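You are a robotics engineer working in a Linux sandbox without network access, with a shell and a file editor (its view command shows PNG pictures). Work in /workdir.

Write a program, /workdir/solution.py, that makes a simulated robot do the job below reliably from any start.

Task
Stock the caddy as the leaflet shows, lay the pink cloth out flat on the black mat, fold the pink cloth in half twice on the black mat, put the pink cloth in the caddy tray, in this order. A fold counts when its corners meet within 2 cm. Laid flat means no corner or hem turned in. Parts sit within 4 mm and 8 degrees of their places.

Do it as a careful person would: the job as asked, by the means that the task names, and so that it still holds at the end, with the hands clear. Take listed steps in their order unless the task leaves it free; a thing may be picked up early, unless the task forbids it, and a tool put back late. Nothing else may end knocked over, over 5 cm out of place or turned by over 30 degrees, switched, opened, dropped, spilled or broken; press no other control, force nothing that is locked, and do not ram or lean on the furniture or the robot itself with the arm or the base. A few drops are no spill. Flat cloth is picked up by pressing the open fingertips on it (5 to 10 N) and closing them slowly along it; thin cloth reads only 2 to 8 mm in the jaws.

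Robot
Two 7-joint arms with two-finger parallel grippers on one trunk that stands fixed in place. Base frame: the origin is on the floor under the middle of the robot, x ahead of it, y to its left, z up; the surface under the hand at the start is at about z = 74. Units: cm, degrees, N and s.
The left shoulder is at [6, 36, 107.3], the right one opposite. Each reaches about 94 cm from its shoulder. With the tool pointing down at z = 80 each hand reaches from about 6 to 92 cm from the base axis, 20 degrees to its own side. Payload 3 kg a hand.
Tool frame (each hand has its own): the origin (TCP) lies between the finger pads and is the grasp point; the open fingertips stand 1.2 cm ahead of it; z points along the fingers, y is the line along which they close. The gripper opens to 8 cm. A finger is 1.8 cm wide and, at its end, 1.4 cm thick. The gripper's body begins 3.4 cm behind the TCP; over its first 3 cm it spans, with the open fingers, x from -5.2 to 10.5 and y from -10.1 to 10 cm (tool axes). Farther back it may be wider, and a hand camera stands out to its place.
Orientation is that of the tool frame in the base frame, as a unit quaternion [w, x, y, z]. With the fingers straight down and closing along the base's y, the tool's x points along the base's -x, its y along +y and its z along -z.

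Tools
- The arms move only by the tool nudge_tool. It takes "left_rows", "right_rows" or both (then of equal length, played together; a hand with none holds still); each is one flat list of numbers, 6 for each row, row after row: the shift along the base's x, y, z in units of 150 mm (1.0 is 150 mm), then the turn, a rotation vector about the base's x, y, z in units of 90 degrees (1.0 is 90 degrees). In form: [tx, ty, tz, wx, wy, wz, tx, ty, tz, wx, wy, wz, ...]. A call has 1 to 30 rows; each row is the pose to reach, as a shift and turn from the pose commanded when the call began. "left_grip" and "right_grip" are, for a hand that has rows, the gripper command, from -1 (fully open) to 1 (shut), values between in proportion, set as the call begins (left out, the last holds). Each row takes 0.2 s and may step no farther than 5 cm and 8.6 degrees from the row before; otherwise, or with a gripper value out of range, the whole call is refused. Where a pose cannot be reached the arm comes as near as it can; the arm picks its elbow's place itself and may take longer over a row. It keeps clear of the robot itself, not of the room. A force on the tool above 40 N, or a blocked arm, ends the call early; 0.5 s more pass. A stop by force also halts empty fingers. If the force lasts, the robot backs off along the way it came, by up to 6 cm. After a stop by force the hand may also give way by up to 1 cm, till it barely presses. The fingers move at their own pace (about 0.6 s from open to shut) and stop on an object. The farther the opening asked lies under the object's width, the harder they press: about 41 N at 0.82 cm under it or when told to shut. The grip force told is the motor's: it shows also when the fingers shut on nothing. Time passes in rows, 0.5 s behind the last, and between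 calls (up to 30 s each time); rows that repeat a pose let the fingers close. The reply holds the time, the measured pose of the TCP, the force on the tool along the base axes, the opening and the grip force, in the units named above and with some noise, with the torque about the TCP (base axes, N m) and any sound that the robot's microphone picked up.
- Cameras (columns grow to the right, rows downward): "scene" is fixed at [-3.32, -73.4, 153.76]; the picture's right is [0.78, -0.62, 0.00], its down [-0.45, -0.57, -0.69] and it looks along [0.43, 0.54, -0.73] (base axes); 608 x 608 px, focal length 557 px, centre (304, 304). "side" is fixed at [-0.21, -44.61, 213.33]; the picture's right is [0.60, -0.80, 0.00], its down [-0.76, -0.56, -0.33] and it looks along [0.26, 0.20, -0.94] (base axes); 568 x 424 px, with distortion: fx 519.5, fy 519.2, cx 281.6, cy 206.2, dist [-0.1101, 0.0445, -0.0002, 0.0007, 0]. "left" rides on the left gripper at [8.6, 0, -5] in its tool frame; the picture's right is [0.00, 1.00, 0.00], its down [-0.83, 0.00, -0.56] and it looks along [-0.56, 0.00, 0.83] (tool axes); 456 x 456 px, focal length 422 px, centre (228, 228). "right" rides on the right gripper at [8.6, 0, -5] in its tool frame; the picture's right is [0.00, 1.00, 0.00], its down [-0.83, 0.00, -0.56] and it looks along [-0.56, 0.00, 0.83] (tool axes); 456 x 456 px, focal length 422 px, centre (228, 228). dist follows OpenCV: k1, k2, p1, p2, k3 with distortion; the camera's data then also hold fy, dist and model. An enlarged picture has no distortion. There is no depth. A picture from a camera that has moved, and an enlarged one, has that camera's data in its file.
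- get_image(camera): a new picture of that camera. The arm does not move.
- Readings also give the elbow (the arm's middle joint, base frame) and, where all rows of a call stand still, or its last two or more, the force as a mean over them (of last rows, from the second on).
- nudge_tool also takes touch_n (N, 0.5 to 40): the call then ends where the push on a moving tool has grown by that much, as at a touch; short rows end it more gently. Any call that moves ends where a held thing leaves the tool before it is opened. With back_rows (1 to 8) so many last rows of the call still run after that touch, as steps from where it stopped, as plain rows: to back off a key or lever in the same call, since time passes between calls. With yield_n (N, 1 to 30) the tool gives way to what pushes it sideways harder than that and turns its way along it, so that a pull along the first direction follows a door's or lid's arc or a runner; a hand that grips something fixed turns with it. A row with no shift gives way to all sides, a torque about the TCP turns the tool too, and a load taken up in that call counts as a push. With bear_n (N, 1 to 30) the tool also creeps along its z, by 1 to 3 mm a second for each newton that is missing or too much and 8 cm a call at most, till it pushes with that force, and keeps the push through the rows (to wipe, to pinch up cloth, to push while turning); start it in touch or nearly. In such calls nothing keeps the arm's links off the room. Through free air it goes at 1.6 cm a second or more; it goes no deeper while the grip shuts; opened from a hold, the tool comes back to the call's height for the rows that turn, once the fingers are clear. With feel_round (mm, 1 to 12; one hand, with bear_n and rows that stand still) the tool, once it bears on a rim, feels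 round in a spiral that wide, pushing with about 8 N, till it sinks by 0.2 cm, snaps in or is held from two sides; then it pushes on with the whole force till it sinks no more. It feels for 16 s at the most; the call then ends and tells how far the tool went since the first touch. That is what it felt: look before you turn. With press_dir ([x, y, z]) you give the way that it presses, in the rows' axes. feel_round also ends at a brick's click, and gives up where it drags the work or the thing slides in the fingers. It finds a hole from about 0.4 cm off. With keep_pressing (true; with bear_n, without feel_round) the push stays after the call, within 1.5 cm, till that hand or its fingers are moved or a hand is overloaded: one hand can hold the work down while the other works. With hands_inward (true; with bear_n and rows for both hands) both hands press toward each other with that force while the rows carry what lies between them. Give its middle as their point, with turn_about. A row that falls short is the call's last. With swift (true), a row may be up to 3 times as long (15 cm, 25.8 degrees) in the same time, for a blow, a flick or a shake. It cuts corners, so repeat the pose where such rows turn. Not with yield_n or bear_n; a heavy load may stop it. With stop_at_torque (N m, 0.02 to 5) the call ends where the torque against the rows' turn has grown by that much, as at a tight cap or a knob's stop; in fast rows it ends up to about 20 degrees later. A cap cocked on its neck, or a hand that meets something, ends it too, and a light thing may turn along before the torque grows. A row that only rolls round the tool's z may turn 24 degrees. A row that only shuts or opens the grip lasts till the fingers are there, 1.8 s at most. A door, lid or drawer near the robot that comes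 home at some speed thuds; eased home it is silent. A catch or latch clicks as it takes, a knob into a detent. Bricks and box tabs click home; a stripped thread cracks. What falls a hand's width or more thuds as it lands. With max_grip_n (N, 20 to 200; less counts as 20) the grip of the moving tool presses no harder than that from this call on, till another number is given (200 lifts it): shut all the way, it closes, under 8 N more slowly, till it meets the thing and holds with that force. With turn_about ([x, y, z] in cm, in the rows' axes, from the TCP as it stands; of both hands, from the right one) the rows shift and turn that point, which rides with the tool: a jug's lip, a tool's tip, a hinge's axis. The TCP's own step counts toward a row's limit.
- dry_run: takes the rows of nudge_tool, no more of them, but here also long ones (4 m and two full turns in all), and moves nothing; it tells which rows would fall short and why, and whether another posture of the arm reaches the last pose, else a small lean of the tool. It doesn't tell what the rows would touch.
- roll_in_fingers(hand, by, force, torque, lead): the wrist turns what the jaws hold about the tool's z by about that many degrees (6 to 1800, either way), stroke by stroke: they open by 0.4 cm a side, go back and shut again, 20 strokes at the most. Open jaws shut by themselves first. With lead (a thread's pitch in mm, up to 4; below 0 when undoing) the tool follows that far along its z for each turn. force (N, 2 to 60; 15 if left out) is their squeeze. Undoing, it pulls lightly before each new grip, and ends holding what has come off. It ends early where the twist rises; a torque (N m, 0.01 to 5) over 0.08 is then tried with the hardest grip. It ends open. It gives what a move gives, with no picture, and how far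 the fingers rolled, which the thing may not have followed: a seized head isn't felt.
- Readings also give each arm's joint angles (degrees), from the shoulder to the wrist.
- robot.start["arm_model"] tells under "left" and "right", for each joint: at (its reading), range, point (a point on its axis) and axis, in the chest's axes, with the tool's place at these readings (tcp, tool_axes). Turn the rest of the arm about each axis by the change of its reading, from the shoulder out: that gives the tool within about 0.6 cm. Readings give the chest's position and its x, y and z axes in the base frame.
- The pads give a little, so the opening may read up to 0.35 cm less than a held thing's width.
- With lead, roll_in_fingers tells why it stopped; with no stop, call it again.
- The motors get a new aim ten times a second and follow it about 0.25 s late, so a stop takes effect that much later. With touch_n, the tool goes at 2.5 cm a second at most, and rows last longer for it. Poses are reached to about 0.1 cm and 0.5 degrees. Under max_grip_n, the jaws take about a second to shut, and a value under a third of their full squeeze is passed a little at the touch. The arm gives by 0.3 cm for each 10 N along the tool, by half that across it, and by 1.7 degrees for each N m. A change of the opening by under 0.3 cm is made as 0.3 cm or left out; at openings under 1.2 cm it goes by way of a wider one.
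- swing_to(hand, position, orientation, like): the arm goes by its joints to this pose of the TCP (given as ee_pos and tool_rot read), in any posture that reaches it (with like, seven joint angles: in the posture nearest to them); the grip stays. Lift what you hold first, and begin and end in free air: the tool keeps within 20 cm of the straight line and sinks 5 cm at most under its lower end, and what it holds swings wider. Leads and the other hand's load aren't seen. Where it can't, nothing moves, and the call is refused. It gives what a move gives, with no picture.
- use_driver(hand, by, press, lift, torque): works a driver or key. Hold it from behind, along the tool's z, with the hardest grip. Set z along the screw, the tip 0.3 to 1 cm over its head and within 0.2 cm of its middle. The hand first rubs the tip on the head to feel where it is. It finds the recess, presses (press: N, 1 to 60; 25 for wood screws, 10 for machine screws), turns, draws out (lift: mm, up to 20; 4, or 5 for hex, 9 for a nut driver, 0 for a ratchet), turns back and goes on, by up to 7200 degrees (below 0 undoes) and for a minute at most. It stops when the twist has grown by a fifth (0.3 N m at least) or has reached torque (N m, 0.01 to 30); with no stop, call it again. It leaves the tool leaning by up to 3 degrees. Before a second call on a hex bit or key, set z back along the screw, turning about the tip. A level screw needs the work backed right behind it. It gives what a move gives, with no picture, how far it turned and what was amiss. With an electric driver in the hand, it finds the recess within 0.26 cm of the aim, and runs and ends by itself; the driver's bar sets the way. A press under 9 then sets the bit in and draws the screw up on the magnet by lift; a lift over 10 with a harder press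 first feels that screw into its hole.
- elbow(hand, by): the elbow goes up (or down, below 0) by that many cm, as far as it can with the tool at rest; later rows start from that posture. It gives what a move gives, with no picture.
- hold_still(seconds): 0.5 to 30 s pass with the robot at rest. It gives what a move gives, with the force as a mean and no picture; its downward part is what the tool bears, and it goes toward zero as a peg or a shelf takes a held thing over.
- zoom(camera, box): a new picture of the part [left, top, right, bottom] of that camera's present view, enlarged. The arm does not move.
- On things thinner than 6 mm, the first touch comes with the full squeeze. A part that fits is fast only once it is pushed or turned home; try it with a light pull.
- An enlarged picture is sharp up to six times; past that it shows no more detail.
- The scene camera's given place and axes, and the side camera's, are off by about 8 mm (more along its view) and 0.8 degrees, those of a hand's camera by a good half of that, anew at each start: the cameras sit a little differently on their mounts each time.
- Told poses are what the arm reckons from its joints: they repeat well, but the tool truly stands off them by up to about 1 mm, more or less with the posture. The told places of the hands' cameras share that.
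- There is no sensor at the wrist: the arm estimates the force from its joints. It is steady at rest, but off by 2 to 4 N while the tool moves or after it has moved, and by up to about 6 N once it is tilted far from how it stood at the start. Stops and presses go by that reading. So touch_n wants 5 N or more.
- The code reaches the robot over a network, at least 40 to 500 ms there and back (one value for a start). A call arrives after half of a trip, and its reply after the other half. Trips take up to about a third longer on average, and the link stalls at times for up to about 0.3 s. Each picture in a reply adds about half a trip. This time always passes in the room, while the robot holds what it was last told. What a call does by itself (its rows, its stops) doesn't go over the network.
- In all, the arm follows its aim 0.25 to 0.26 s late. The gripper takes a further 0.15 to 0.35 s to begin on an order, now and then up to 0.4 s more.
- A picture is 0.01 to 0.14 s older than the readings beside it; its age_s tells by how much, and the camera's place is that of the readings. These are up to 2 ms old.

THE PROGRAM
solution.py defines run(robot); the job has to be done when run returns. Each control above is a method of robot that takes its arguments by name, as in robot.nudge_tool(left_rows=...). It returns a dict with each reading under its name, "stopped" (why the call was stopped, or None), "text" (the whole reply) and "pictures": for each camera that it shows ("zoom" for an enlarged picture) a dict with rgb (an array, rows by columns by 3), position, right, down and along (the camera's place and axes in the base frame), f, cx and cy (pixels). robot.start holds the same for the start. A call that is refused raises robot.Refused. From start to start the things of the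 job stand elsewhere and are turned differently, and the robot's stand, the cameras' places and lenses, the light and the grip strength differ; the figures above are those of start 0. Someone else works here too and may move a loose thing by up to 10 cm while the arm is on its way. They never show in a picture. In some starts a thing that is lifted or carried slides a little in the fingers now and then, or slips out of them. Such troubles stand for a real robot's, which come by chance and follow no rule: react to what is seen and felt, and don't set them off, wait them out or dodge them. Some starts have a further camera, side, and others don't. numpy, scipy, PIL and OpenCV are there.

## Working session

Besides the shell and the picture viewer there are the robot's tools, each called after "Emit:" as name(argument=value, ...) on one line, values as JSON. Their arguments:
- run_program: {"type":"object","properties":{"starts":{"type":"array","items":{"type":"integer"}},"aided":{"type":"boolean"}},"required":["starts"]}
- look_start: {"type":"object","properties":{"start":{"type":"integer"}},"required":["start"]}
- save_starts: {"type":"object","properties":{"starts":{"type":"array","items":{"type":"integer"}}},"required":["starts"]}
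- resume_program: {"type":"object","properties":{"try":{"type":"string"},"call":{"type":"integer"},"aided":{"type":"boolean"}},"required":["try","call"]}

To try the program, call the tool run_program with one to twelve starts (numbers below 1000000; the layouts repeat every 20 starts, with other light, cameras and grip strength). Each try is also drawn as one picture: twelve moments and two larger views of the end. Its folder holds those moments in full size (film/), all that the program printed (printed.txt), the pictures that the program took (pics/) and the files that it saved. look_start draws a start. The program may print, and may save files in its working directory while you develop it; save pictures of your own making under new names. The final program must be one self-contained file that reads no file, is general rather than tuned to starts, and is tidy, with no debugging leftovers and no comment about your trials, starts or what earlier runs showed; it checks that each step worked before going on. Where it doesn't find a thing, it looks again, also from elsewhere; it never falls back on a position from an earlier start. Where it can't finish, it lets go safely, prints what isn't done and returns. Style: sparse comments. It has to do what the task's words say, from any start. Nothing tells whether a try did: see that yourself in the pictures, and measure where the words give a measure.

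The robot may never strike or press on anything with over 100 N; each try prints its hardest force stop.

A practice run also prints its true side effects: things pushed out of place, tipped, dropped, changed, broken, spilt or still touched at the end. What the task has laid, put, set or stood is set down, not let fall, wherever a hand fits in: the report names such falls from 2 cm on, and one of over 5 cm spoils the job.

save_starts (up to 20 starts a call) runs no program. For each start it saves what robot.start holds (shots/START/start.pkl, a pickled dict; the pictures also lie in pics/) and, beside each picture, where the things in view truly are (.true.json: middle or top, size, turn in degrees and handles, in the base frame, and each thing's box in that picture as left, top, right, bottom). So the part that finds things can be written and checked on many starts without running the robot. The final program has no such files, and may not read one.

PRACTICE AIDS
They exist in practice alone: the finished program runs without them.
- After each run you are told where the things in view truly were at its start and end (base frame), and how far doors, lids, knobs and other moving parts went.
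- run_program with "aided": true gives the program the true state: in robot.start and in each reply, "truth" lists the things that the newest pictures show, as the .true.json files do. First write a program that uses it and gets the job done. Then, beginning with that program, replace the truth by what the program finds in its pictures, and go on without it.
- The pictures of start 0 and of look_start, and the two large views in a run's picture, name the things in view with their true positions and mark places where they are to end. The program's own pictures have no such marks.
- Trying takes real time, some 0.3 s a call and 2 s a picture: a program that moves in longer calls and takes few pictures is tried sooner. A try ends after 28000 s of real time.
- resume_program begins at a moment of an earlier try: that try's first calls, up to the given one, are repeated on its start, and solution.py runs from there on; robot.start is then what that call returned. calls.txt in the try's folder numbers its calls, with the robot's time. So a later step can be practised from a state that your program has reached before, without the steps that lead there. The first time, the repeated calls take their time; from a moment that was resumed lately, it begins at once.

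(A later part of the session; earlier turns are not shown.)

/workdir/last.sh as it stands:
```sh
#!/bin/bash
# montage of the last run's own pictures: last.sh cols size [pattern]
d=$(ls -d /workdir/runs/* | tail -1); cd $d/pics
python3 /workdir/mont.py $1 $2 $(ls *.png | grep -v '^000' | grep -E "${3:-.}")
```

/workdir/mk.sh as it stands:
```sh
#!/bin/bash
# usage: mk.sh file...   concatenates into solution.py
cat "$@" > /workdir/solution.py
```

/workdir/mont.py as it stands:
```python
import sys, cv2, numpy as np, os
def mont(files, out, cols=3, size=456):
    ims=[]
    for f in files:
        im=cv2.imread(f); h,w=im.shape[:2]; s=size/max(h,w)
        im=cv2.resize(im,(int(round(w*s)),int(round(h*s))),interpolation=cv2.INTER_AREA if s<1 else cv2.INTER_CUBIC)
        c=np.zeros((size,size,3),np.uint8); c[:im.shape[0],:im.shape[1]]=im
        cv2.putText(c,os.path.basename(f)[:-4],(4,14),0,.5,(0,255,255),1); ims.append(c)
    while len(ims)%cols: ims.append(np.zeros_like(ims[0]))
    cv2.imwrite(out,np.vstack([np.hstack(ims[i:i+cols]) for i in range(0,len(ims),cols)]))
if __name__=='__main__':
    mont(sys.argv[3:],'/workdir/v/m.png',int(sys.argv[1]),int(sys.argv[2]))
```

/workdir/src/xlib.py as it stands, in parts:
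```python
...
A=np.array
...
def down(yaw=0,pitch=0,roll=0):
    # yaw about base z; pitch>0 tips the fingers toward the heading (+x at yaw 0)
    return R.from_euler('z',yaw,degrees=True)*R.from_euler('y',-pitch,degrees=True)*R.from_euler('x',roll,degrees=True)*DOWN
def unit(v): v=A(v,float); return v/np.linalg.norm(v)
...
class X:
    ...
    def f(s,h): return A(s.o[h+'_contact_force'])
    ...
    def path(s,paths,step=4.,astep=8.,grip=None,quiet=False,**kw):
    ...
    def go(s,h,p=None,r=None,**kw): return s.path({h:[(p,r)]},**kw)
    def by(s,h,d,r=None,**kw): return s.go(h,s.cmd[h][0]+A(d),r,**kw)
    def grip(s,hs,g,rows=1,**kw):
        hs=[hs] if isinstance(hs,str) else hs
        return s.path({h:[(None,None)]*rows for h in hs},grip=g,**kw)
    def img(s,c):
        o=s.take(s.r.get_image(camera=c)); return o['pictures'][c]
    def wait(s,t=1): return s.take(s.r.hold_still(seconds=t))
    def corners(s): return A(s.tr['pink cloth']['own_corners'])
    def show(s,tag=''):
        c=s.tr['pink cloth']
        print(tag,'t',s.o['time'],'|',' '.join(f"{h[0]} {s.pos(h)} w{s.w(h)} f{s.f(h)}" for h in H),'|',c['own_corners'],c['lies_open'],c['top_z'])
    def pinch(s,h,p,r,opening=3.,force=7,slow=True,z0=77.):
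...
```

View /workdir/v/m.png

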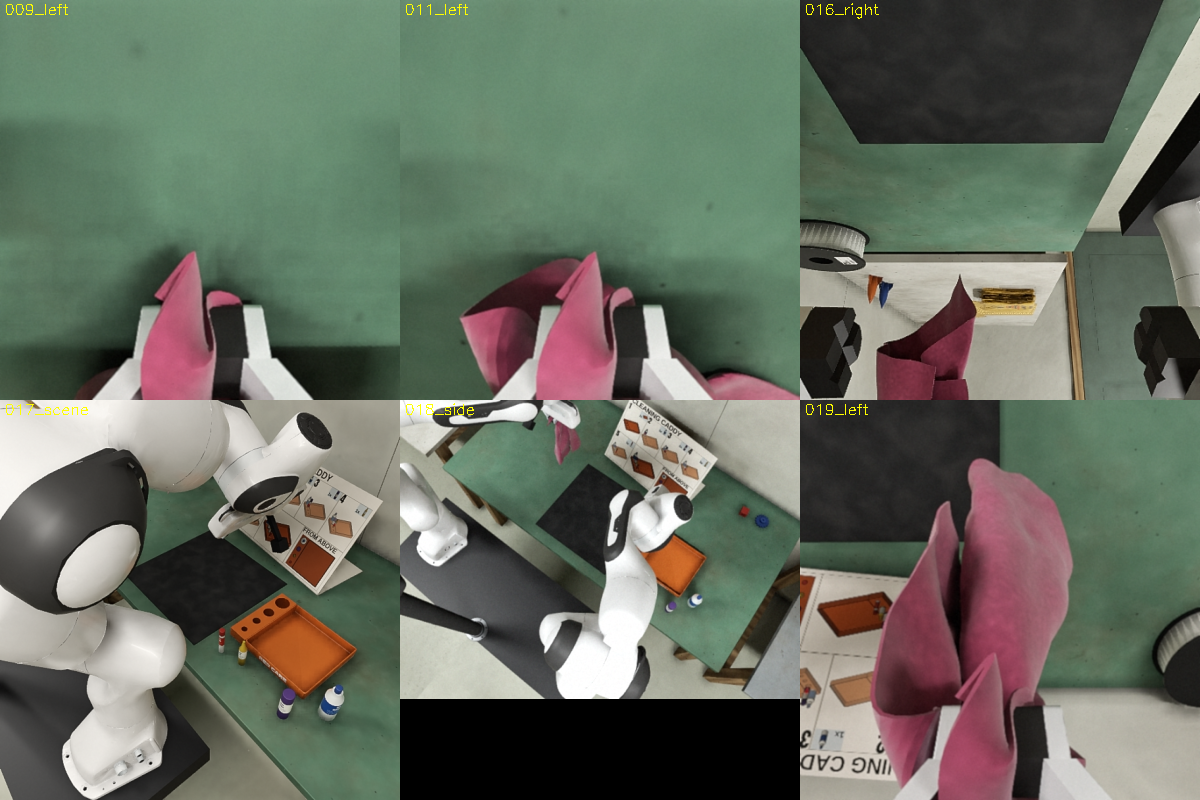

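```bash
cd /workdir; cat > src/e.py <<'EOF'
def run(robot):
    x=X(robot)
    x.img('right')
    k=x.corners(); tip=k[np.argmin(k[:,2])]
    r=down(90,75)
    z=r.apply([0,0,1])
    g=tip+[0,0,2.0]
    x.go('right',g-z*22,r); x.img('right')
    x.go('right',g-z*8,r); x.img('right')
    x.go('right',g+z*0.3,r,step=2); x.img('right'); x.show()
    x.grip('right',0,rows=4); x.img('right'); x.show()
    x.go('left',[50,22,105],step=3); x.grip('left',8,rows=3); x.go('left',[50,30,118]); x.img('right'); x.show()
    x.go('right',[50,0,120],down(90,30)); x.wait(1)
    x.go('left',[50,38,108],down(-90,45)); x.img('left'); x.img('scene'); x.show()
EOF
./mk.sh src/xlib.py src/e.py
```

```text
(no output)
```

Emit:
resume_program(try="005_start0", call=16, aided=true)

```text
start 0: the program ran to its end; ended at 49 s after 18 calls; force stops 0; side effects: care cloth is still touched; picture: runs/006_start0/film.png
truly, at the start (base frame, cm): spray bottle middle [41.8, -59.6, 79.7], turned 163.0 degrees; glue stick middle [34.1, -53.5, 78.6], turned 84.0 degrees; oil dropper middle [36.2, -37.7, 78.4], turned -85.0 degrees; tube of nozzle needles middle [34.7, -31.7, 78.3], turned -90.0 degrees; pink cloth middle [56.8, 28.4, 76.0], its own corners [[45.3, 24.0, 74.1], [56.9, 26.7, 74.1], [64.9, 39.3, 74.1], [56.2, 21.8, 74.1]], 25% lying open; black mat top [48.2, -8.0, 74.3], turned -90.0 degrees; caddy tray top [49.7, -44.5, 74.7], turned -90.0 degrees; leaflet middle [81.2, -15.0, 87.3], turned -97.0 degrees; cleaning caddy middle [49.7, -41.8, 75.6], turned -90.0 degrees
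truly, at the end (base frame, cm): spray bottle middle [41.8, -59.6, 79.7], turned 163.0 degrees; glue stick middle [34.1, -53.5, 78.6], turned 84.0 degrees; oil dropper middle [36.2, -37.7, 78.4], turned -85.0 degrees; tube of nozzle needles middle [34.7, -31.7, 78.3], turned -90.0 degrees; pink cloth middle [50.5, 2.4, 103.8], its own corners [[52.7, 0.2, 85.0], [45.4, 1.5, 98.7], [50.1, -1.1, 118.5], [51.6, -2.1, 96.4]], 10% lying open; black mat top [48.2, -8.0, 74.3], turned -90.0 degrees; caddy tray top [49.7, -44.5, 74.7], turned -90.0 degrees
 t 31.7 | l [ 49.95  10.02 121.74] w0.3 f[-0.4 -2.5 -2. ] r [50.67 11.97 95.2 ] w7.99 f[2.3 0.4 2.7] | [[47.3, 9.1, 122.0], [48.8, 6.9, 105.4], [50.5, 11.9, 93.3], [51.7, 5.0, 104.4]] 0.12 124.0
 t 34.4 | l [ 49.95  10.03 121.74] w0.3 f[-0.5 -2.5 -1.9] r [50.64 11.96 95.15] w0.18 f[1.5 1.7 2.3] | [[47.3, 9.1, 122.1], [48.8, 6.9, 105.4], [50.7, 12.3, 93.4], [51.7, 5.2, 104.4]] 0.12 124.0
 t 40.5 | l [ 50.03  30.04 118.03] w7.99 f[ 0.5 -3.1 -1.7] r [50.62 11.98 95.16] w0.18 f[-0.4  0.5  2.3] | [[54.0, 30.3, 75.2], [59.1, 18.8, 79.8], [50.7, 12.3, 93.4], [60.4, 10.1, 74.1]] 0.21 98.4
 t 48.0 | l [ 50.02  37.98 108.02] w7.99 f[ 0.1 -2.2 -0.3] r [ 50.03  -0.05 120.03] w0.18 f[ 0.8  0.7 -1.1] | [[52.7, 0.2, 85.0], [45.4, 1.6, 98.7], [50.1, -1.1, 118.5], [51.7, -2.1, 96.4]] 0.1 122.6
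```

```bash
cd /workdir; ls runs; ./last.sh 4 360
```

```text
003_start0
004_start0
005_start0
006_start0
```

View /workdir/v/m.png

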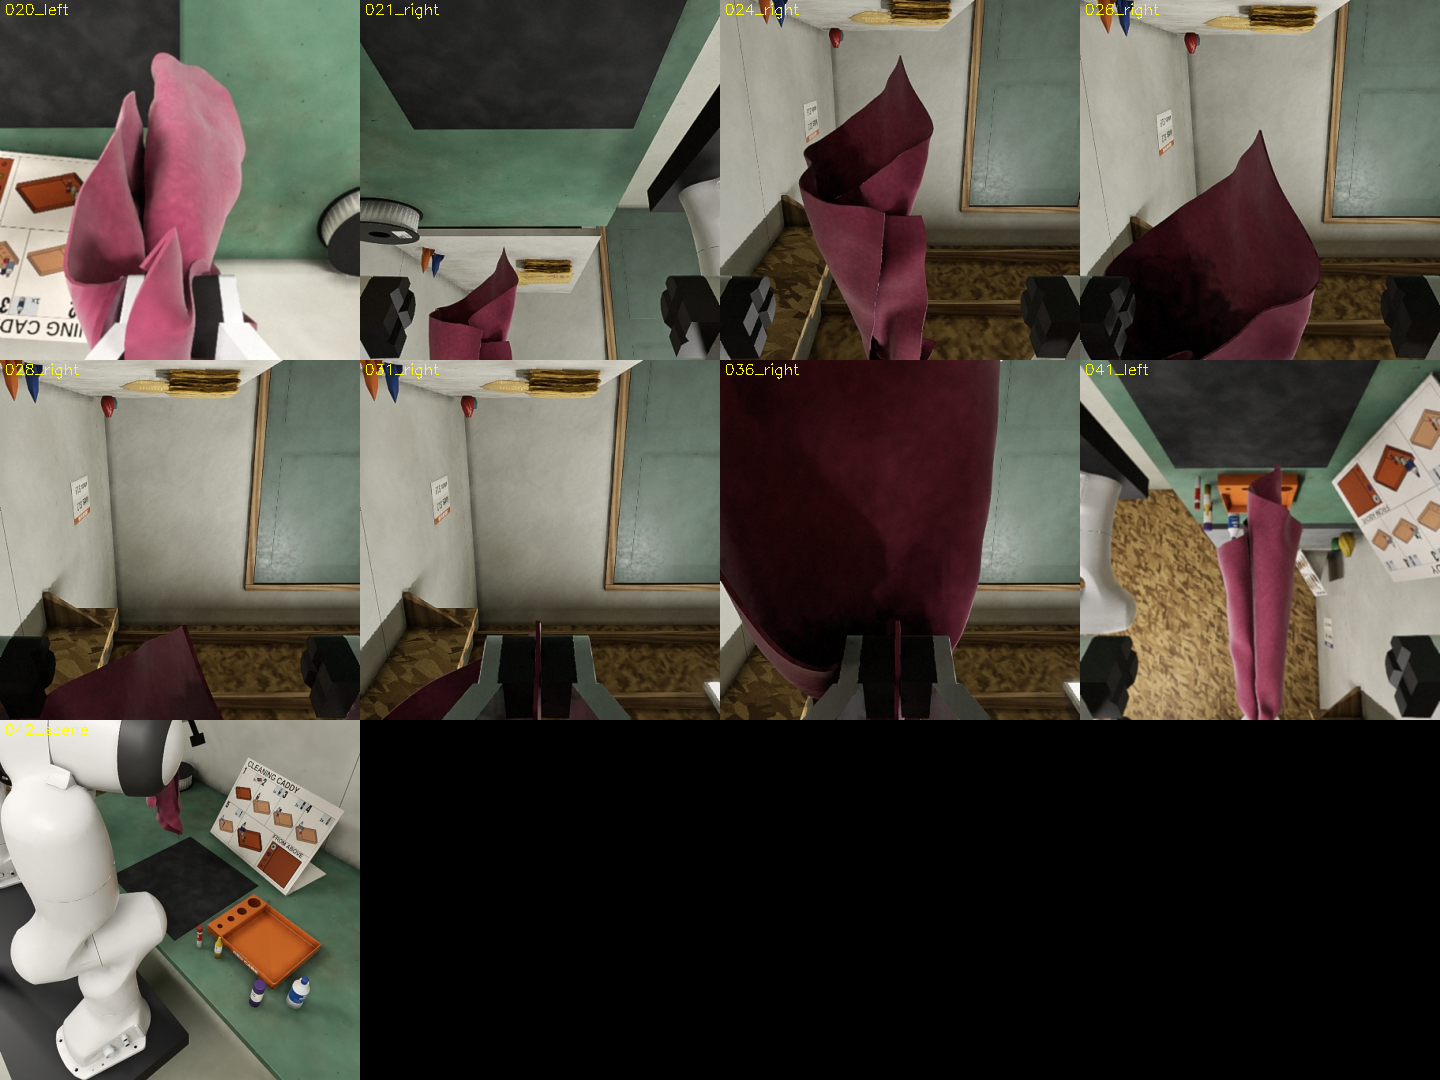

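```bash
cd /workdir; cat >> src/xlib.py <<'EOF'
    def top(s,h,c,z=112,yaw=0):
        # camera straight down over c
        r=down(yaw,-34.2); s.go(h,A([c[0],c[1],z])-r.apply([8.6,0,-5]),r); return s.img(h)
EOF
cat > src/e.py <<'EOF'
def run(robot):
    x=X(robot)
    x.go('left',[45,45,110],down(0))
    x.go('right',[50,18,110],down(90,30)); x.wait(0.5)
    x.go('right',[50,-2,85],down(90,30),step=2)
    x.go('right',[50,-17,78],down(90,30),step=2)
    x.img('side'); x.show()
    x.grip('right',5,rows=3)
    x.by('right',[0,-4,4]); x.go('right',[40,-35,110],down(0))
    x.top('left',[50,2],z=120); x.show()
EOF
./mk.sh src/xlib.py src/e.py
```

```text
(no output)
```

Emit:
resume_program(try="006_start0", call=34, aided=true)

```text
start 0: the program ran to its end; ended at 72 s after 11 calls; force stops 0; side effects: none; picture: runs/007_start0/film.png
truly, at the start (base frame, cm): spray bottle middle [41.8, -59.6, 79.7], turned 163.0 degrees; glue stick middle [34.1, -53.5, 78.6], turned 84.0 degrees; oil dropper middle [36.2, -37.7, 78.4], turned -85.0 degrees; tube of nozzle needles middle [34.7, -31.7, 78.3], turned -90.0 degrees; pink cloth middle [56.8, 28.4, 76.0], its own corners [[45.3, 24.0, 74.1], [56.9, 26.7, 74.1], [64.9, 39.3, 74.1], [56.2, 21.8, 74.1]], 25% lying open; black mat top [48.2, -8.0, 74.3], turned -90.0 degrees; caddy tray top [49.7, -44.5, 74.7], turned -90.0 degrees; leaflet middle [81.2, -15.0, 87.3], turned -97.0 degrees; cleaning caddy middle [49.7, -41.8, 75.6], turned -90.0 degrees
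truly, at the end (base frame, cm): spray bottle middle [41.8, -59.6, 79.7], turned 163.0 degrees; glue stick middle [34.1, -53.5, 78.6], turned 84.0 degrees; oil dropper middle [36.2, -37.7, 78.4], turned -85.0 degrees; tube of nozzle needles middle [34.7, -31.7, 78.3], turned -90.0 degrees; pink cloth middle [49.8, 2.1, 75.1], its own corners [[53.1, 19.5, 74.1], [46.5, 5.7, 74.4], [48.4, -17.9, 74.4], [57.5, 7.8, 74.4]], 42% lying open; black mat top [48.2, -8.0, 74.3], turned -90.0 degrees; caddy tray top [49.7, -44.5, 74.7], turned -90.0 degrees; cleaning caddy middle [49.7, -41.8, 75.6], turned -90.0 degrees; leaflet middle [81.2, -15.0, 87.3], turned -97.0 degrees
 t 62.0 | l [ 44.98  45.05 109.98] w7.99 f[ 0.1 -2.7 -1.4] r [ 49.94 -16.94  78.04] w0.18 f[1.1 0.7 2.6] | [[53.0, 19.5, 74.1], [46.5, 5.7, 74.4], [50.0, -18.0, 76.5], [57.5, 7.8, 74.4]] 0.39 80.2
 t 71.9 | l [ 54.16   2.04 111.07] w7.99 f[-0.7  0.5 -1.4] r [ 39.96 -34.99 110.03] w5.0 f[ 0.1 -0.4  1.1] | [[53.1, 19.5, 74.1], [46.5, 5.7, 74.4], [48.4, -17.9, 74.4], [57.5, 7.8, 74.4]] 0.42 77.2
```

```bash
cd /workdir; cat runs/007*/calls.txt | tail -14; ./last.sh 3 456
```

```text
32 48.0 s nudge_tool
33 48.2 s get_image
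34 48.6 s get_image
35 52.0 s nudge_tool
36 54.0 s nudge_tool
37 55.2 s hold_still
38 59.4 s nudge_tool
39 62.0 s nudge_tool
40 62.2 s get_image
41 64.4 s nudge_tool
42 65.5 s nudge_tool
43 68.8 s nudge_tool
44 71.9 s nudge_tool
45 72.1 s get_image
```

View /workdir/v/m.png

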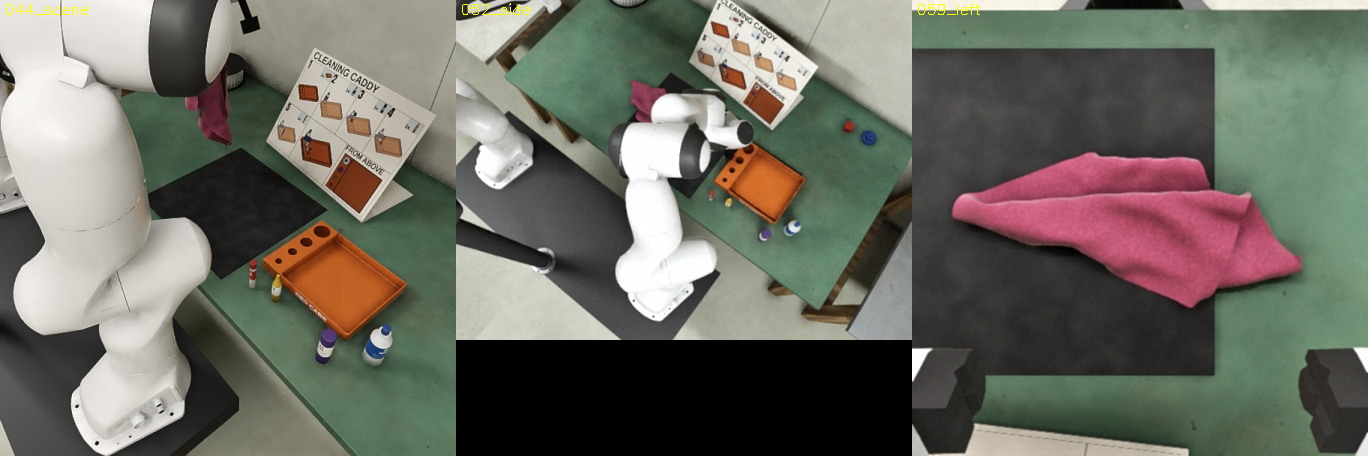

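```bash
cd /workdir; cat > src/e.py <<'EOF'
def run(robot):
    x=X(robot)
    k=x.corners()[0]
    d=unit([-0.12,-1,0])
    def trial(name,off,yaw,op,force,roll=0,slow=False):
        k=x.corners()[0]; print('==',name,k)
        x.pinch('left',k+d*off,down(yaw,0,roll),opening=op,slow=slow,force=force,z0=77.5)
        x.img('right')
        x.by('left',[0,0,4],step=2); x.img('right'); x.show(name)
        x.by('left',[0,0,-3.8],step=2); x.grip('left',op,rows=2); x.by('left',[0,0,6]); x.img('right'); x.show('rel')
    x.go('right',[22,5,90],down(25,35))
    trial('along, both on, op5',3.8,0,5,7)
    trial('along, outer off, op6',2.2,0,6,7)
    trial('across op5',4,90,5,7)
EOF
./mk.sh src/xlib.py src/e.py
```

```text
(no output)
```

Emit:
resume_program(try="007_start0", call=45, aided=true)

```text
start 0: the program ran to its end; ended at 133 s after 37 calls; force stops 0; side effects: none; picture: runs/008_start0/film.png
truly, at the start (base frame, cm): spray bottle middle [41.8, -59.6, 79.7], turned 163.0 degrees; glue stick middle [34.1, -53.5, 78.6], turned 84.0 degrees; oil dropper middle [36.2, -37.7, 78.4], turned -85.0 degrees; tube of nozzle needles middle [34.7, -31.7, 78.3], turned -90.0 degrees; pink cloth middle [56.8, 28.4, 76.0], its own corners [[45.3, 24.0, 74.1], [56.9, 26.7, 74.1], [64.9, 39.3, 74.1], [56.2, 21.8, 74.1]], 25% lying open; black mat top [48.2, -8.0, 74.3], turned -90.0 degrees; caddy tray top [49.7, -44.5, 74.7], turned -90.0 degrees; leaflet middle [81.2, -15.0, 87.3], turned -97.0 degrees; cleaning caddy middle [49.7, -41.8, 75.6], turned -90.0 degrees
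truly, at the end (base frame, cm): spray bottle middle [41.8, -59.6, 79.7], turned 163.0 degrees; glue stick middle [34.1, -53.5, 78.6], turned 84.0 degrees; oil dropper middle [36.2, -37.7, 78.4], turned -85.0 degrees; tube of nozzle needles middle [34.7, -31.7, 78.3], turned -90.0 degrees; pink cloth middle [50.9, 5.2, 74.8], its own corners [[59.9, 19.0, 74.1], [46.8, 6.7, 74.4], [48.3, -15.3, 74.4], [60.1, 11.2, 74.1]], 44% lying open; black mat top [48.2, -8.0, 74.3], turned -90.0 degrees; caddy tray top [49.7, -44.5, 74.7], turned -90.0 degrees; leaflet middle [81.2, -15.0, 87.3], turned -97.0 degrees
== along, both on, op5 [53.1 19.5 74.1]
   down [52.74 15.69 75.47] [-1.  -0.4  6.5]
   shut [52.79 15.65 75.47] [-0.5 -1.5  6.8] 0.3
along, both on, op5 t 91.6 | l [52.66 15.73 78.99] w0.26 f[ 0.4 -1.6 -0.5] r [22.06  5.   89.98] w5.0 f[ 2.1 -0.1 -1.1] | [[52.7, 18.3, 77.7], [46.6, 5.8, 74.4], [47.8, -16.8, 74.4], [57.3, 9.6, 74.4]] 0.39 79.4
rel t 96.4 | l [52.72 15.77 81.25] w5.03 f[ 0.5 -2.6 -0.8] r [22.07  4.99 89.98] w5.0 f[ 2.7  0.9 -1.9] | [[55.8, 18.5, 74.1], [46.5, 5.8, 74.4], [47.9, -16.9, 74.4], [57.5, 9.2, 74.4]] 0.41 76.6
== along, outer off, op6 [55.8 18.5 74.1]
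   down [55.53 16.39 75.39] [-1.2 -1.9  6.6]
   shut [55.55 16.34 75.42] [-0.9 -2.4  7.6] 0.44
along, outer off, op6 t 110.7 | l [55.41 16.4  79.  ] w0.33 f[ 0.  -2.1 -1.8] r [22.06  5.   89.98] w5.0 f[ 1.2  0.1 -0.1] | [[57.0, 16.8, 77.8], [46.6, 6.3, 74.4], [48.4, -15.3, 74.4], [57.9, 10.9, 74.1]] 0.39 80.5
rel t 116.1 | l [55.43 16.42 81.19] w6.03 f[-0.6 -0.1 -0.9] r [22.07  5.   89.98] w5.0 f[ 1.3 -0.3  1.3] | [[59.1, 17.5, 74.1], [46.6, 6.3, 74.4], [48.4, -15.4, 74.4], [58.8, 10.4, 74.1]] 0.42 76.4
== across op5 [59.1 17.5 74.1]
   down [58.6  13.53 75.48] [ 1.  -2.4  6.6]
   shut [58.59 13.53 75.5 ] [-1.3 -1.4  7.6] 0.15
across op5 t 128.0 | l [58.46 13.6  79.06] w0.15 f[-0.1 -1.1 -0.4] r [22.06  5.   89.98] w5.0 f[1.1 0.6 0.8] | [[60.7, 18.2, 76.1], [46.8, 6.7, 74.4], [48.3, -15.3, 74.4], [60.7, 10.7, 74.9]] 0.44 78.9
rel t 133.0 | l [58.54 13.62 81.28] w4.96 f[-0.7 -2.3 -1.3] r [22.07  5.   89.98] w5.0 f[ 2.2 -0.7 -0.3] | [[59.9, 19.0, 74.1], [46.8, 6.7, 74.4], [48.3, -15.3, 74.4], [60.1, 11.2, 74.1]] 0.44 76.4
```

```bash
cd /workdir; ./last.sh 3 400 right
```

```text
(no output)
```

View /workdir/v/m.png

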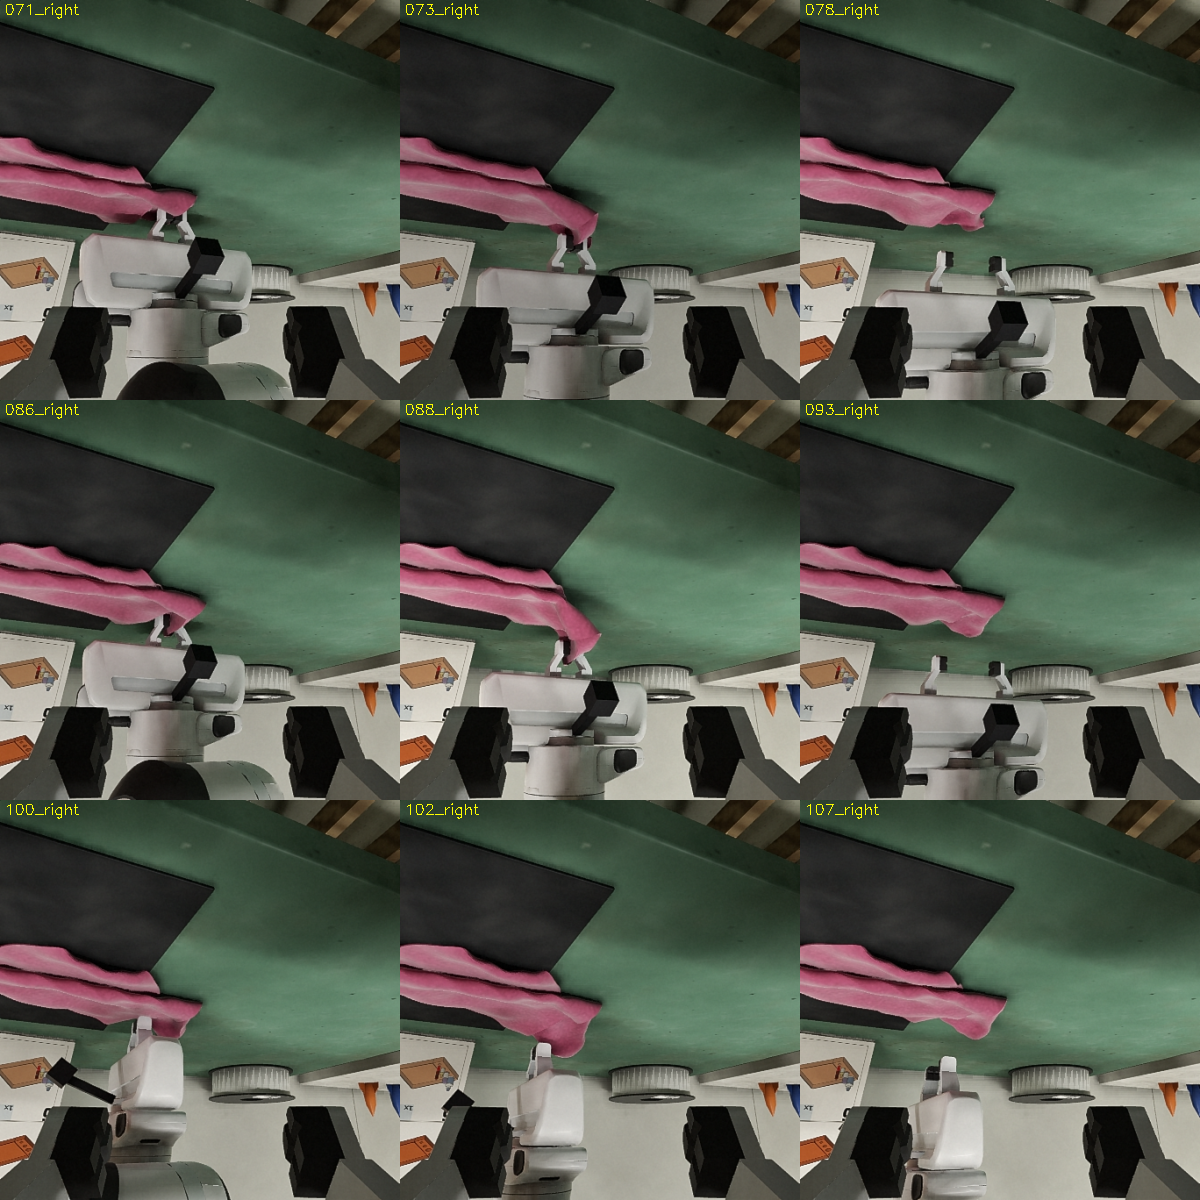

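```bash
cd /workdir; cat > src/e.py <<'EOF'
def run(robot):
    x=X(robot)
    x.go('left',[45,45,110],down(0))
    x.go('right',[50,0,120],down(0,30)); x.wait(1); x.img('side'); x.show()
    k=x.corners()[1]
    r=down(-90,60); z=r.apply([0,0,1]); g=k+[0,0,0.8]
    x.go('left',g-z*22,r,grip=4); x.img('left')
    x.go('left',g-z*8,r); x.img('left')
    x.go('left',g+z*0.3,r,step=2); x.grip('left',0,rows=4); x.img('left'); x.show()
    x.path({'left':[([48,4,112],down(-90,30))],'right':[([48,-20,112],down(90,30))]},step=2)
    x.wait(0.5); x.img('side'); x.img('scene'); x.img('left');x.img('right'); x.show()
    x.path({'left':[([48,10,112],None)]},step=0.5,touch_n=5)
    x.wait(0.5); x.img('side'); x.img('scene'); x.show()
EOF
./mk.sh src/xlib.py src/e.py
```

```text
(no output)
```

Emit:
resume_program(try="006_start0", call=34, aided=true)

```text
start 0: the program ran to its end; ended at 78 s after 21 calls; force stops 0; side effects: care cloth is still touched; picture: runs/009_start0/film.png
truly, at the start (base frame, cm): spray bottle middle [41.8, -59.6, 79.7], turned 163.0 degrees; glue stick middle [34.1, -53.5, 78.6], turned 84.0 degrees; oil dropper middle [36.2, -37.7, 78.4], turned -85.0 degrees; tube of nozzle needles middle [34.7, -31.7, 78.3], turned -90.0 degrees; pink cloth middle [56.8, 28.4, 76.0], its own corners [[45.3, 24.0, 74.1], [56.9, 26.7, 74.1], [64.9, 39.3, 74.1], [56.2, 21.8, 74.1]], 25% lying open; black mat top [48.2, -8.0, 74.3], turned -90.0 degrees; caddy tray top [49.7, -44.5, 74.7], turned -90.0 degrees; leaflet middle [81.2, -15.0, 87.3], turned -97.0 degrees; cleaning caddy middle [49.7, -41.8, 75.6], turned -90.0 degrees
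truly, at the end (base frame, cm): spray bottle middle [41.8, -59.6, 79.7], turned 163.0 degrees; glue stick middle [34.1, -53.5, 78.6], turned 84.0 degrees; oil dropper middle [36.2, -37.7, 78.4], turned -85.0 degrees; tube of nozzle needles middle [34.7, -31.7, 78.3], turned -90.0 degrees; pink cloth middle [48.6, -17.6, 95.2], its own corners [[50.3, -19.6, 76.3], [43.2, -18.5, 90.0], [48.0, -20.8, 110.4], [49.4, -21.9, 88.0]], 11% lying open; black mat top [48.2, -8.0, 74.3], turned -90.0 degrees; cleaning caddy middle [49.7, -41.8, 75.6], turned -90.0 degrees; leaflet middle [81.2, -15.0, 87.3], turned -97.0 degrees
 t 57.0 | l [ 44.99  45.01 109.96] w7.99 f[-0.6 -2.5 -0.9] r [ 49.96   0.01 120.01] w0.18 f[ 2.6  0.8 -1.4] | [[51.5, -2.3, 84.4], [49.7, 4.8, 98.3], [49.1, 0.0, 118.5], [48.2, -2.2, 96.1]] 0.11 122.5
 t 66.9 | l [49.66  4.6  98.89] w0.0 f[-0.3 -0.5 -1.3] r [ 49.97  -0.01 120.04] w0.18 f[1.7 0.  1.3] | [[50.9, -2.7, 84.5], [50.5, 2.2, 98.2], [49.1, 0.0, 118.5], [48.2, -1.9, 96.1]] 0.1 122.5
 t 71.8 | l [ 47.98   4.05 111.98] w0.0 f[ 1.1 -1.9 -1.5] r [ 47.97 -19.99 111.92] w0.18 f[-1.9  0.7  1.1] | [[50.4, -19.8, 76.3], [43.7, -18.5, 90.0], [48.0, -20.8, 110.4], [49.4, -21.8, 88.0]] 0.11 114.2
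 t 77.5 | l [ 47.99  10.01 111.97] w0.0 f[ 0.8 -2.5 -0.9] r [ 47.97 -20.   111.92] w0.18 f[-1.   0.4  0.6] | [[50.3, -19.5, 76.3], [43.3, -18.5, 90.0], [48.0, -20.8, 110.4], [49.5, -21.9, 88.0]] 0.11 114.2
```

```bash
cd /workdir; ./last.sh 4 340
```

```text
(no output)
```

View /workdir/v/m.png

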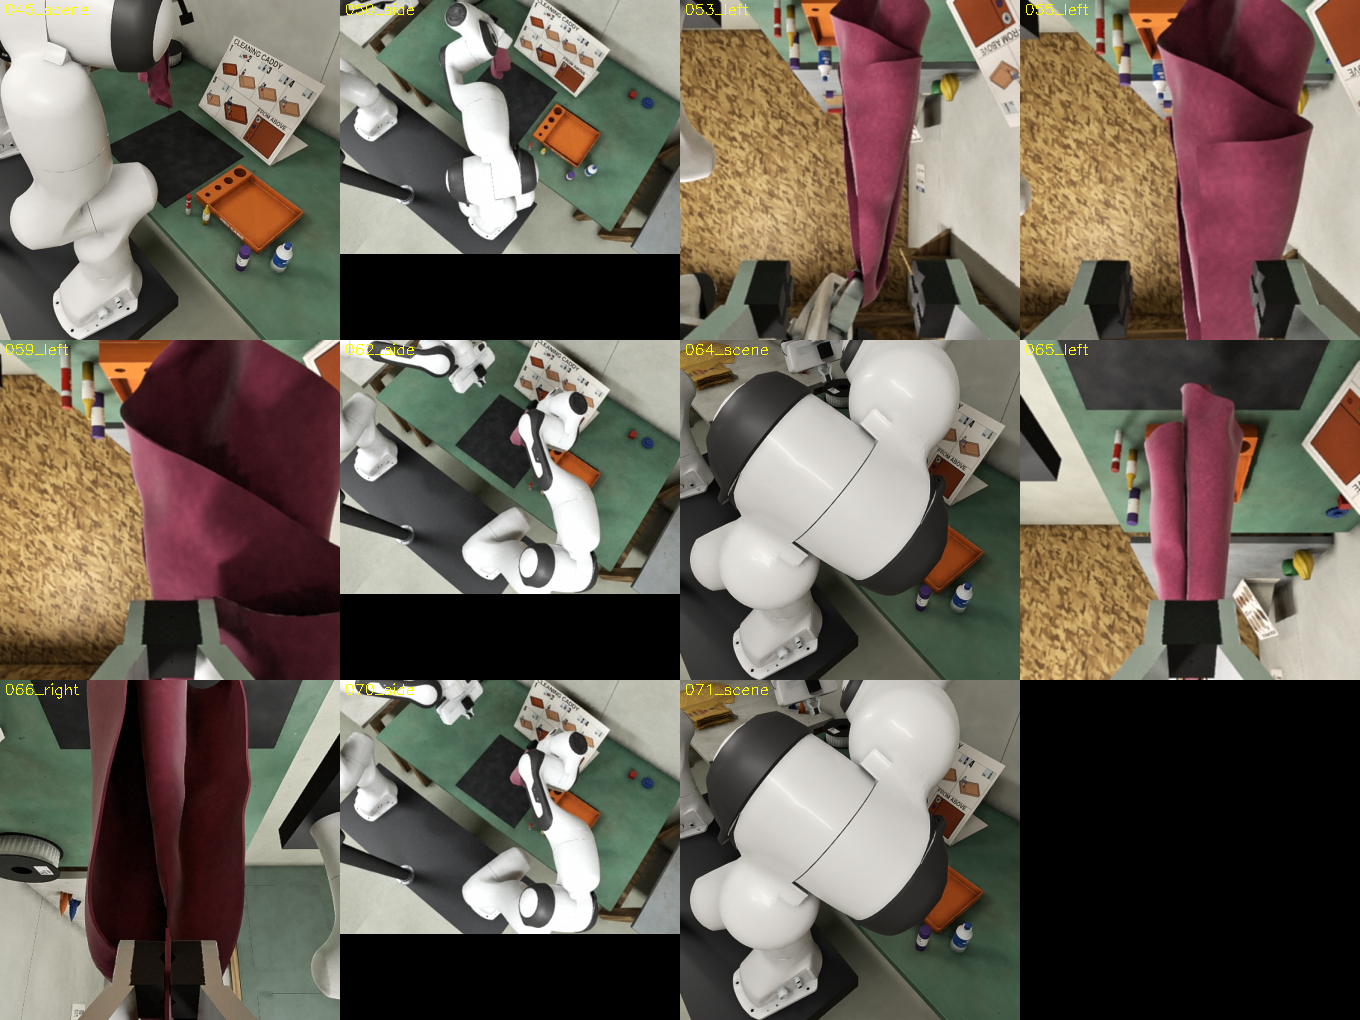

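```bash
cd /workdir; cat > src/e.py <<'EOF'
def run(robot):
    x=X(robot)
    k=x.corners()
    x.go('left',[50,40,105])
    x.pinch('right',k[3]+[2.0,0.8,0],down(0),opening=5,slow=False,z0=81)
    x.by('right',[0,-4,4]); x.img('right'); x.show()
    k=x.corners()
    x.pinch('left',k[2]+[0.2,-3.8,0],down(0),opening=5,slow=False,z0=80)
    x.by('left',[0,0,4]); x.img('left'); x.show()
    x.path({'left':[([55,22,112],down(0))],'right':[([55,0,112],down(0))]},step=2)
    x.wait(0.5); x.img('side'); x.img('scene'); x.img('left');x.img('right'); x.show()
    x.path({'left':[([55,26,112],None)]},step=0.5,touch_n=5)
    x.wait(0.5); x.img('side'); x.img('scene'); x.show()
EOF
./mk.sh src/xlib.py src/e.py
```

```text
(no output)
```

Emit:
run_program(starts=[0], aided=true)

```text
start 0: the program ran to its end; ended at 53 s after 25 calls; force stops 0; side effects: care cloth is still touched; picture: runs/010_start0/film.png
truly, at the start (base frame, cm): spray bottle middle [41.8, -59.6, 79.7], turned 163.0 degrees; glue stick middle [34.1, -53.5, 78.6], turned 84.0 degrees; oil dropper middle [36.2, -37.7, 78.4], turned -85.0 degrees; tube of nozzle needles middle [34.7, -31.7, 78.3], turned -90.0 degrees; pink cloth middle [56.8, 28.4, 76.0], its own corners [[45.3, 24.0, 74.1], [56.9, 26.7, 74.1], [64.9, 39.3, 74.1], [56.2, 21.8, 74.1]], 25% lying open; black mat top [48.2, -8.0, 74.3], turned -90.0 degrees; caddy tray top [49.7, -44.5, 74.7], turned -90.0 degrees; leaflet middle [81.2, -15.0, 87.3], turned -97.0 degrees; cleaning caddy middle [49.7, -41.8, 75.6], turned -90.0 degrees
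truly, at the end (base frame, cm): spray bottle middle [41.8, -59.6, 79.7], turned 163.0 degrees; glue stick middle [34.1, -53.5, 78.6], turned 84.0 degrees; oil dropper middle [36.2, -37.7, 78.4], turned -85.0 degrees; tube of nozzle needles middle [34.7, -31.7, 78.3], turned -90.0 degrees; pink cloth middle [53.9, 25.5, 92.2], its own corners [[52.0, 25.6, 74.1], [54.6, 25.4, 86.9], [53.9, 26.1, 108.7], [56.9, 30.6, 84.6]], 11% lying open; black mat top [48.2, -8.0, 74.3], turned -90.0 degrees; caddy tray top [49.7, -44.5, 74.7], turned -90.0 degrees; leaflet middle [81.2, -15.0, 87.3], turned -97.0 degrees
  SHORT right 1.13 0.2 [41.8, 60.2, 23.6, 24.6, -20.4, 96.9, 51.5] 
   down [58.21 22.67 75.43] [-1.5  0.   7.1]
   shut [58.26 22.66 75.46] [-0.9 -1.9  7.4] 0.0
 t 22.6 | l [ 49.97  39.95 104.97] w7.99 f[ 0.7 -1.8  0.5] r [58.24 18.51 79.16] w0.0 f[ 1.8 -2.1  0.1] | [[45.3, 23.7, 74.1], [56.9, 24.1, 74.1], [63.5, 37.2, 74.1], [58.0, 17.6, 74.1]] 0.27 79.5
   down [63.75 33.44 75.35] [-1.3 -0.9  7. ]
   shut [63.76 33.43 75.35] [-1.4 -1.5  6.7] 0.26
 t 40.7 | l [63.66 33.48 78.85] w0.26 f[ 1.  -0.7 -1. ] r [58.2  18.54 79.09] w0.0 f[ 0.4  0.1 -0.2] | [[45.4, 23.7, 74.1], [57.0, 24.5, 74.1], [62.6, 33.9, 76.1], [59.7, 19.0, 74.2]] 0.26 79.4
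 t 46.9 | l [ 54.95  22.01 111.55] w0.26 f[ 1.4 -0.3 -1.4] r [ 54.91  -0.1  111.7 ] w0.0 f[2.1 0.1 0.3] | [[50.9, 22.3, 74.1], [54.3, 21.4, 87.0], [53.9, 22.1, 108.7], [56.8, 26.3, 84.6]] 0.12 111.6
 t 51.8 | l [ 54.94  26.01 111.5 ] w0.26 f[ 0.5 -2.5 -1.3] r [ 54.91  -0.09 111.71] w0.0 f[2.6 0.6 0.4] | [[52.0, 25.6, 74.1], [54.6, 25.2, 86.9], [53.9, 26.1, 108.7], [57.2, 30.7, 84.6]] 0.12 111.6
```

```bash
cd /workdir; ./last.sh 4 340
```

```text
(no output)
```

View /workdir/v/m.png

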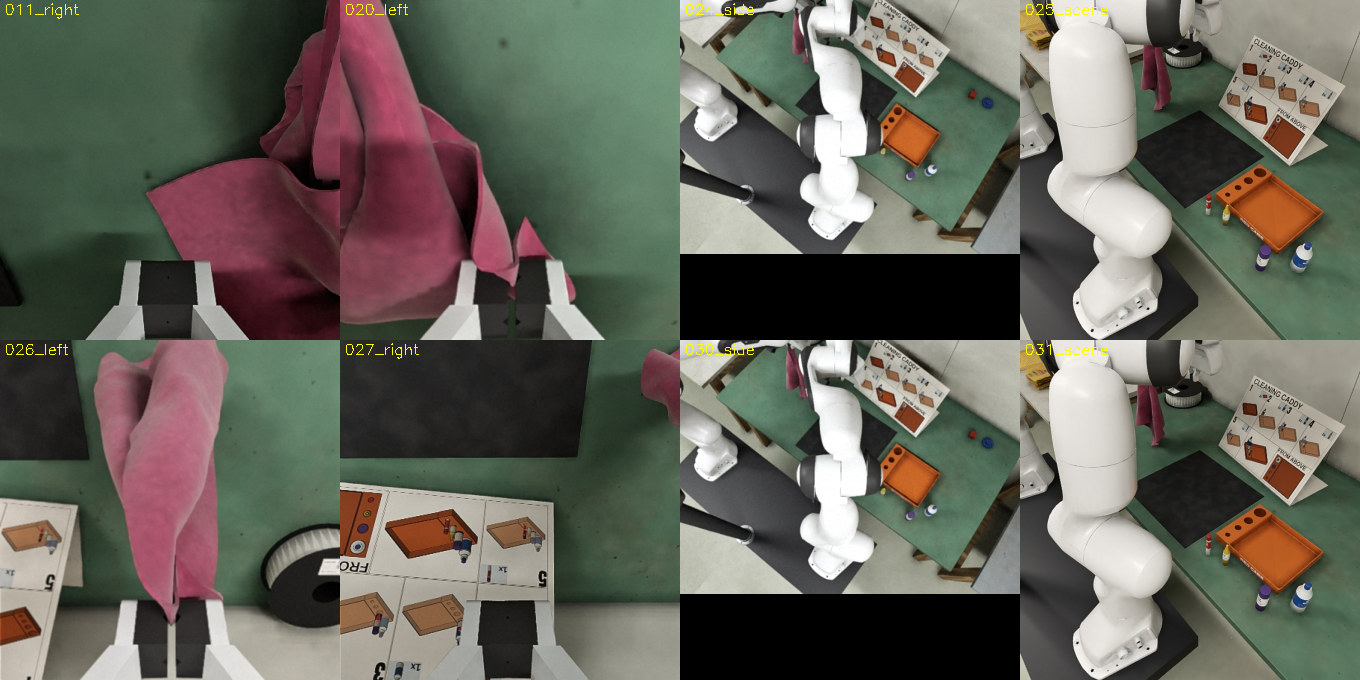

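```bash
cd /workdir
cat > src/e.py <<'EOF'
def run(robot):
    x=X(robot)
    x.go('right',[35,-35,110])
    x.go('left',[50,-12,114],down(0)); x.wait(0.5)
    x.go('left',[50,-12,108],down(0),step=2)
    x.go('left',[50,5,88],down(0),step=2)
    x.go('left',[50,25,77],down(0),step=2)
    x.top('right',[50,-5],z=112); x.show()
EOF
./mk.sh src/xlib.py src/e.py
```

```text
(no output)
```

Emit:
resume_program(try="010_start0", call=25, aided=true)

```text
start 0: the program ran to its end; ended at 71 s after 8 calls; force stops 0; side effects: care cloth is still touched; picture: runs/011_start0/film.png
truly, at the start (base frame, cm): spray bottle middle [41.8, -59.6, 79.7], turned 163.0 degrees; glue stick middle [34.1, -53.5, 78.6], turned 84.0 degrees; oil dropper middle [36.2, -37.7, 78.4], turned -85.0 degrees; tube of nozzle needles middle [34.7, -31.7, 78.3], turned -90.0 degrees; pink cloth middle [56.8, 28.4, 76.0], its own corners [[45.3, 24.0, 74.1], [56.9, 26.7, 74.1], [64.9, 39.3, 74.1], [56.2, 21.8, 74.1]], 25% lying open; black mat top [48.2, -8.0, 74.3], turned -90.0 degrees; caddy tray top [49.7, -44.5, 74.7], turned -90.0 degrees; leaflet middle [81.2, -15.0, 87.3], turned -97.0 degrees; cleaning caddy middle [49.7, -41.8, 75.6], turned -90.0 degrees
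truly, at the end (base frame, cm): spray bottle middle [41.8, -59.6, 79.7], turned 163.0 degrees; glue stick middle [34.1, -53.5, 78.6], turned 84.0 degrees; oil dropper middle [36.2, -37.7, 78.4], turned -85.0 degrees; tube of nozzle needles middle [34.7, -31.7, 78.3], turned -90.0 degrees; pink cloth middle [49.6, 7.7, 75.3], its own corners [[52.6, -9.4, 76.3], [47.6, 1.5, 75.1], [48.9, 25.1, 74.2], [55.2, 0.1, 76.8]], 36% lying open; black mat top [48.2, -8.0, 74.3], turned -90.0 degrees; caddy tray top [49.7, -44.5, 74.7], turned -90.0 degrees; leaflet middle [81.2, -15.0, 87.3], turned -97.0 degrees; cleaning caddy middle [49.7, -41.8, 75.6], turned -90.0 degrees; filament spool middle [88.0, 49.0, 77.2], turned -90.0 degrees
 t 70.9 | l [49.95 25.01 77.04] w0.26 f[ 0.5 -0.9 -0.9] r [ 54.31  -5.18 103.11] w0.0 f[-2.3 -0.1  0.7] | [[52.6, -9.4, 76.3], [47.6, 1.5, 75.0], [48.9, 25.1, 74.2], [55.2, 0.1, 76.8]] 0.36 77.3
```

```bash
cd /workdir; ./last.sh 1 456 right; tail -2 runs/011*/calls.txt; cat runs/011*/pics/*right.json
```

```text
32 70.9 s nudge_tool
33 71.1 s get_image
{"position": [49.96, -5.23, 112.17], "right": [0.0023, 1.0, 0.0019], "down": [1.0, -0.0023, 0.0019], "along": [0.0019, 0.0019, -1.0], "f": 421.5, "cx": 228.0, "cy": 228.0, "age_s": 0.029}
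```

View /workdir/v/m.png

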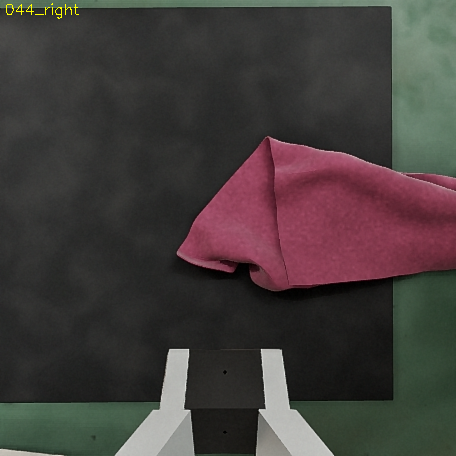

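```bash
cd /workdir; cat > src/e.py <<'EOF'
def run(robot):
    x=X(robot)
    x.pinch('right',[50.3,-6.0,0],down(0),opening=5,slow=False,z0=80)
    x.by('right',[0,0,4]); x.img('right'); x.show()
    x.path({'left':[([42,12,106],down(0))],'right':[([42,-12,106],down(0))]},step=2)
    x.wait(0.5); x.img('side'); x.img('scene'); x.show()
    for i in range(5):
        x.path({'left':[(x.cmd['left'][0]+[0,1,0],None)],'right':[(x.cmd['right'][0]+[0,-1,0],None)]},step=0.5)
        x.wait(0.5); x.img('scene'); x.show()
        if abs(x.f('left')[1]-x.f('right')[1])>8: break
    x.img('left'); x.img('right')
    d=x.cmd['left'][0][1]
    x.path({'left':[([62,d,100],None),([56,d,88],None),([40,d,77],None)],'right':[([62,-d,100],None),([56,-d,88],None),([40,-d,77],None)]},step=2)
    x.img('side'); x.show()
    x.grip('right',5,rows=2); x.by('right',[0,0,15]); x.top('right',[50,-5],z=118); x.show()
EOF
./mk.sh src/xlib.py src/e.py
```

```text
(no output)
```

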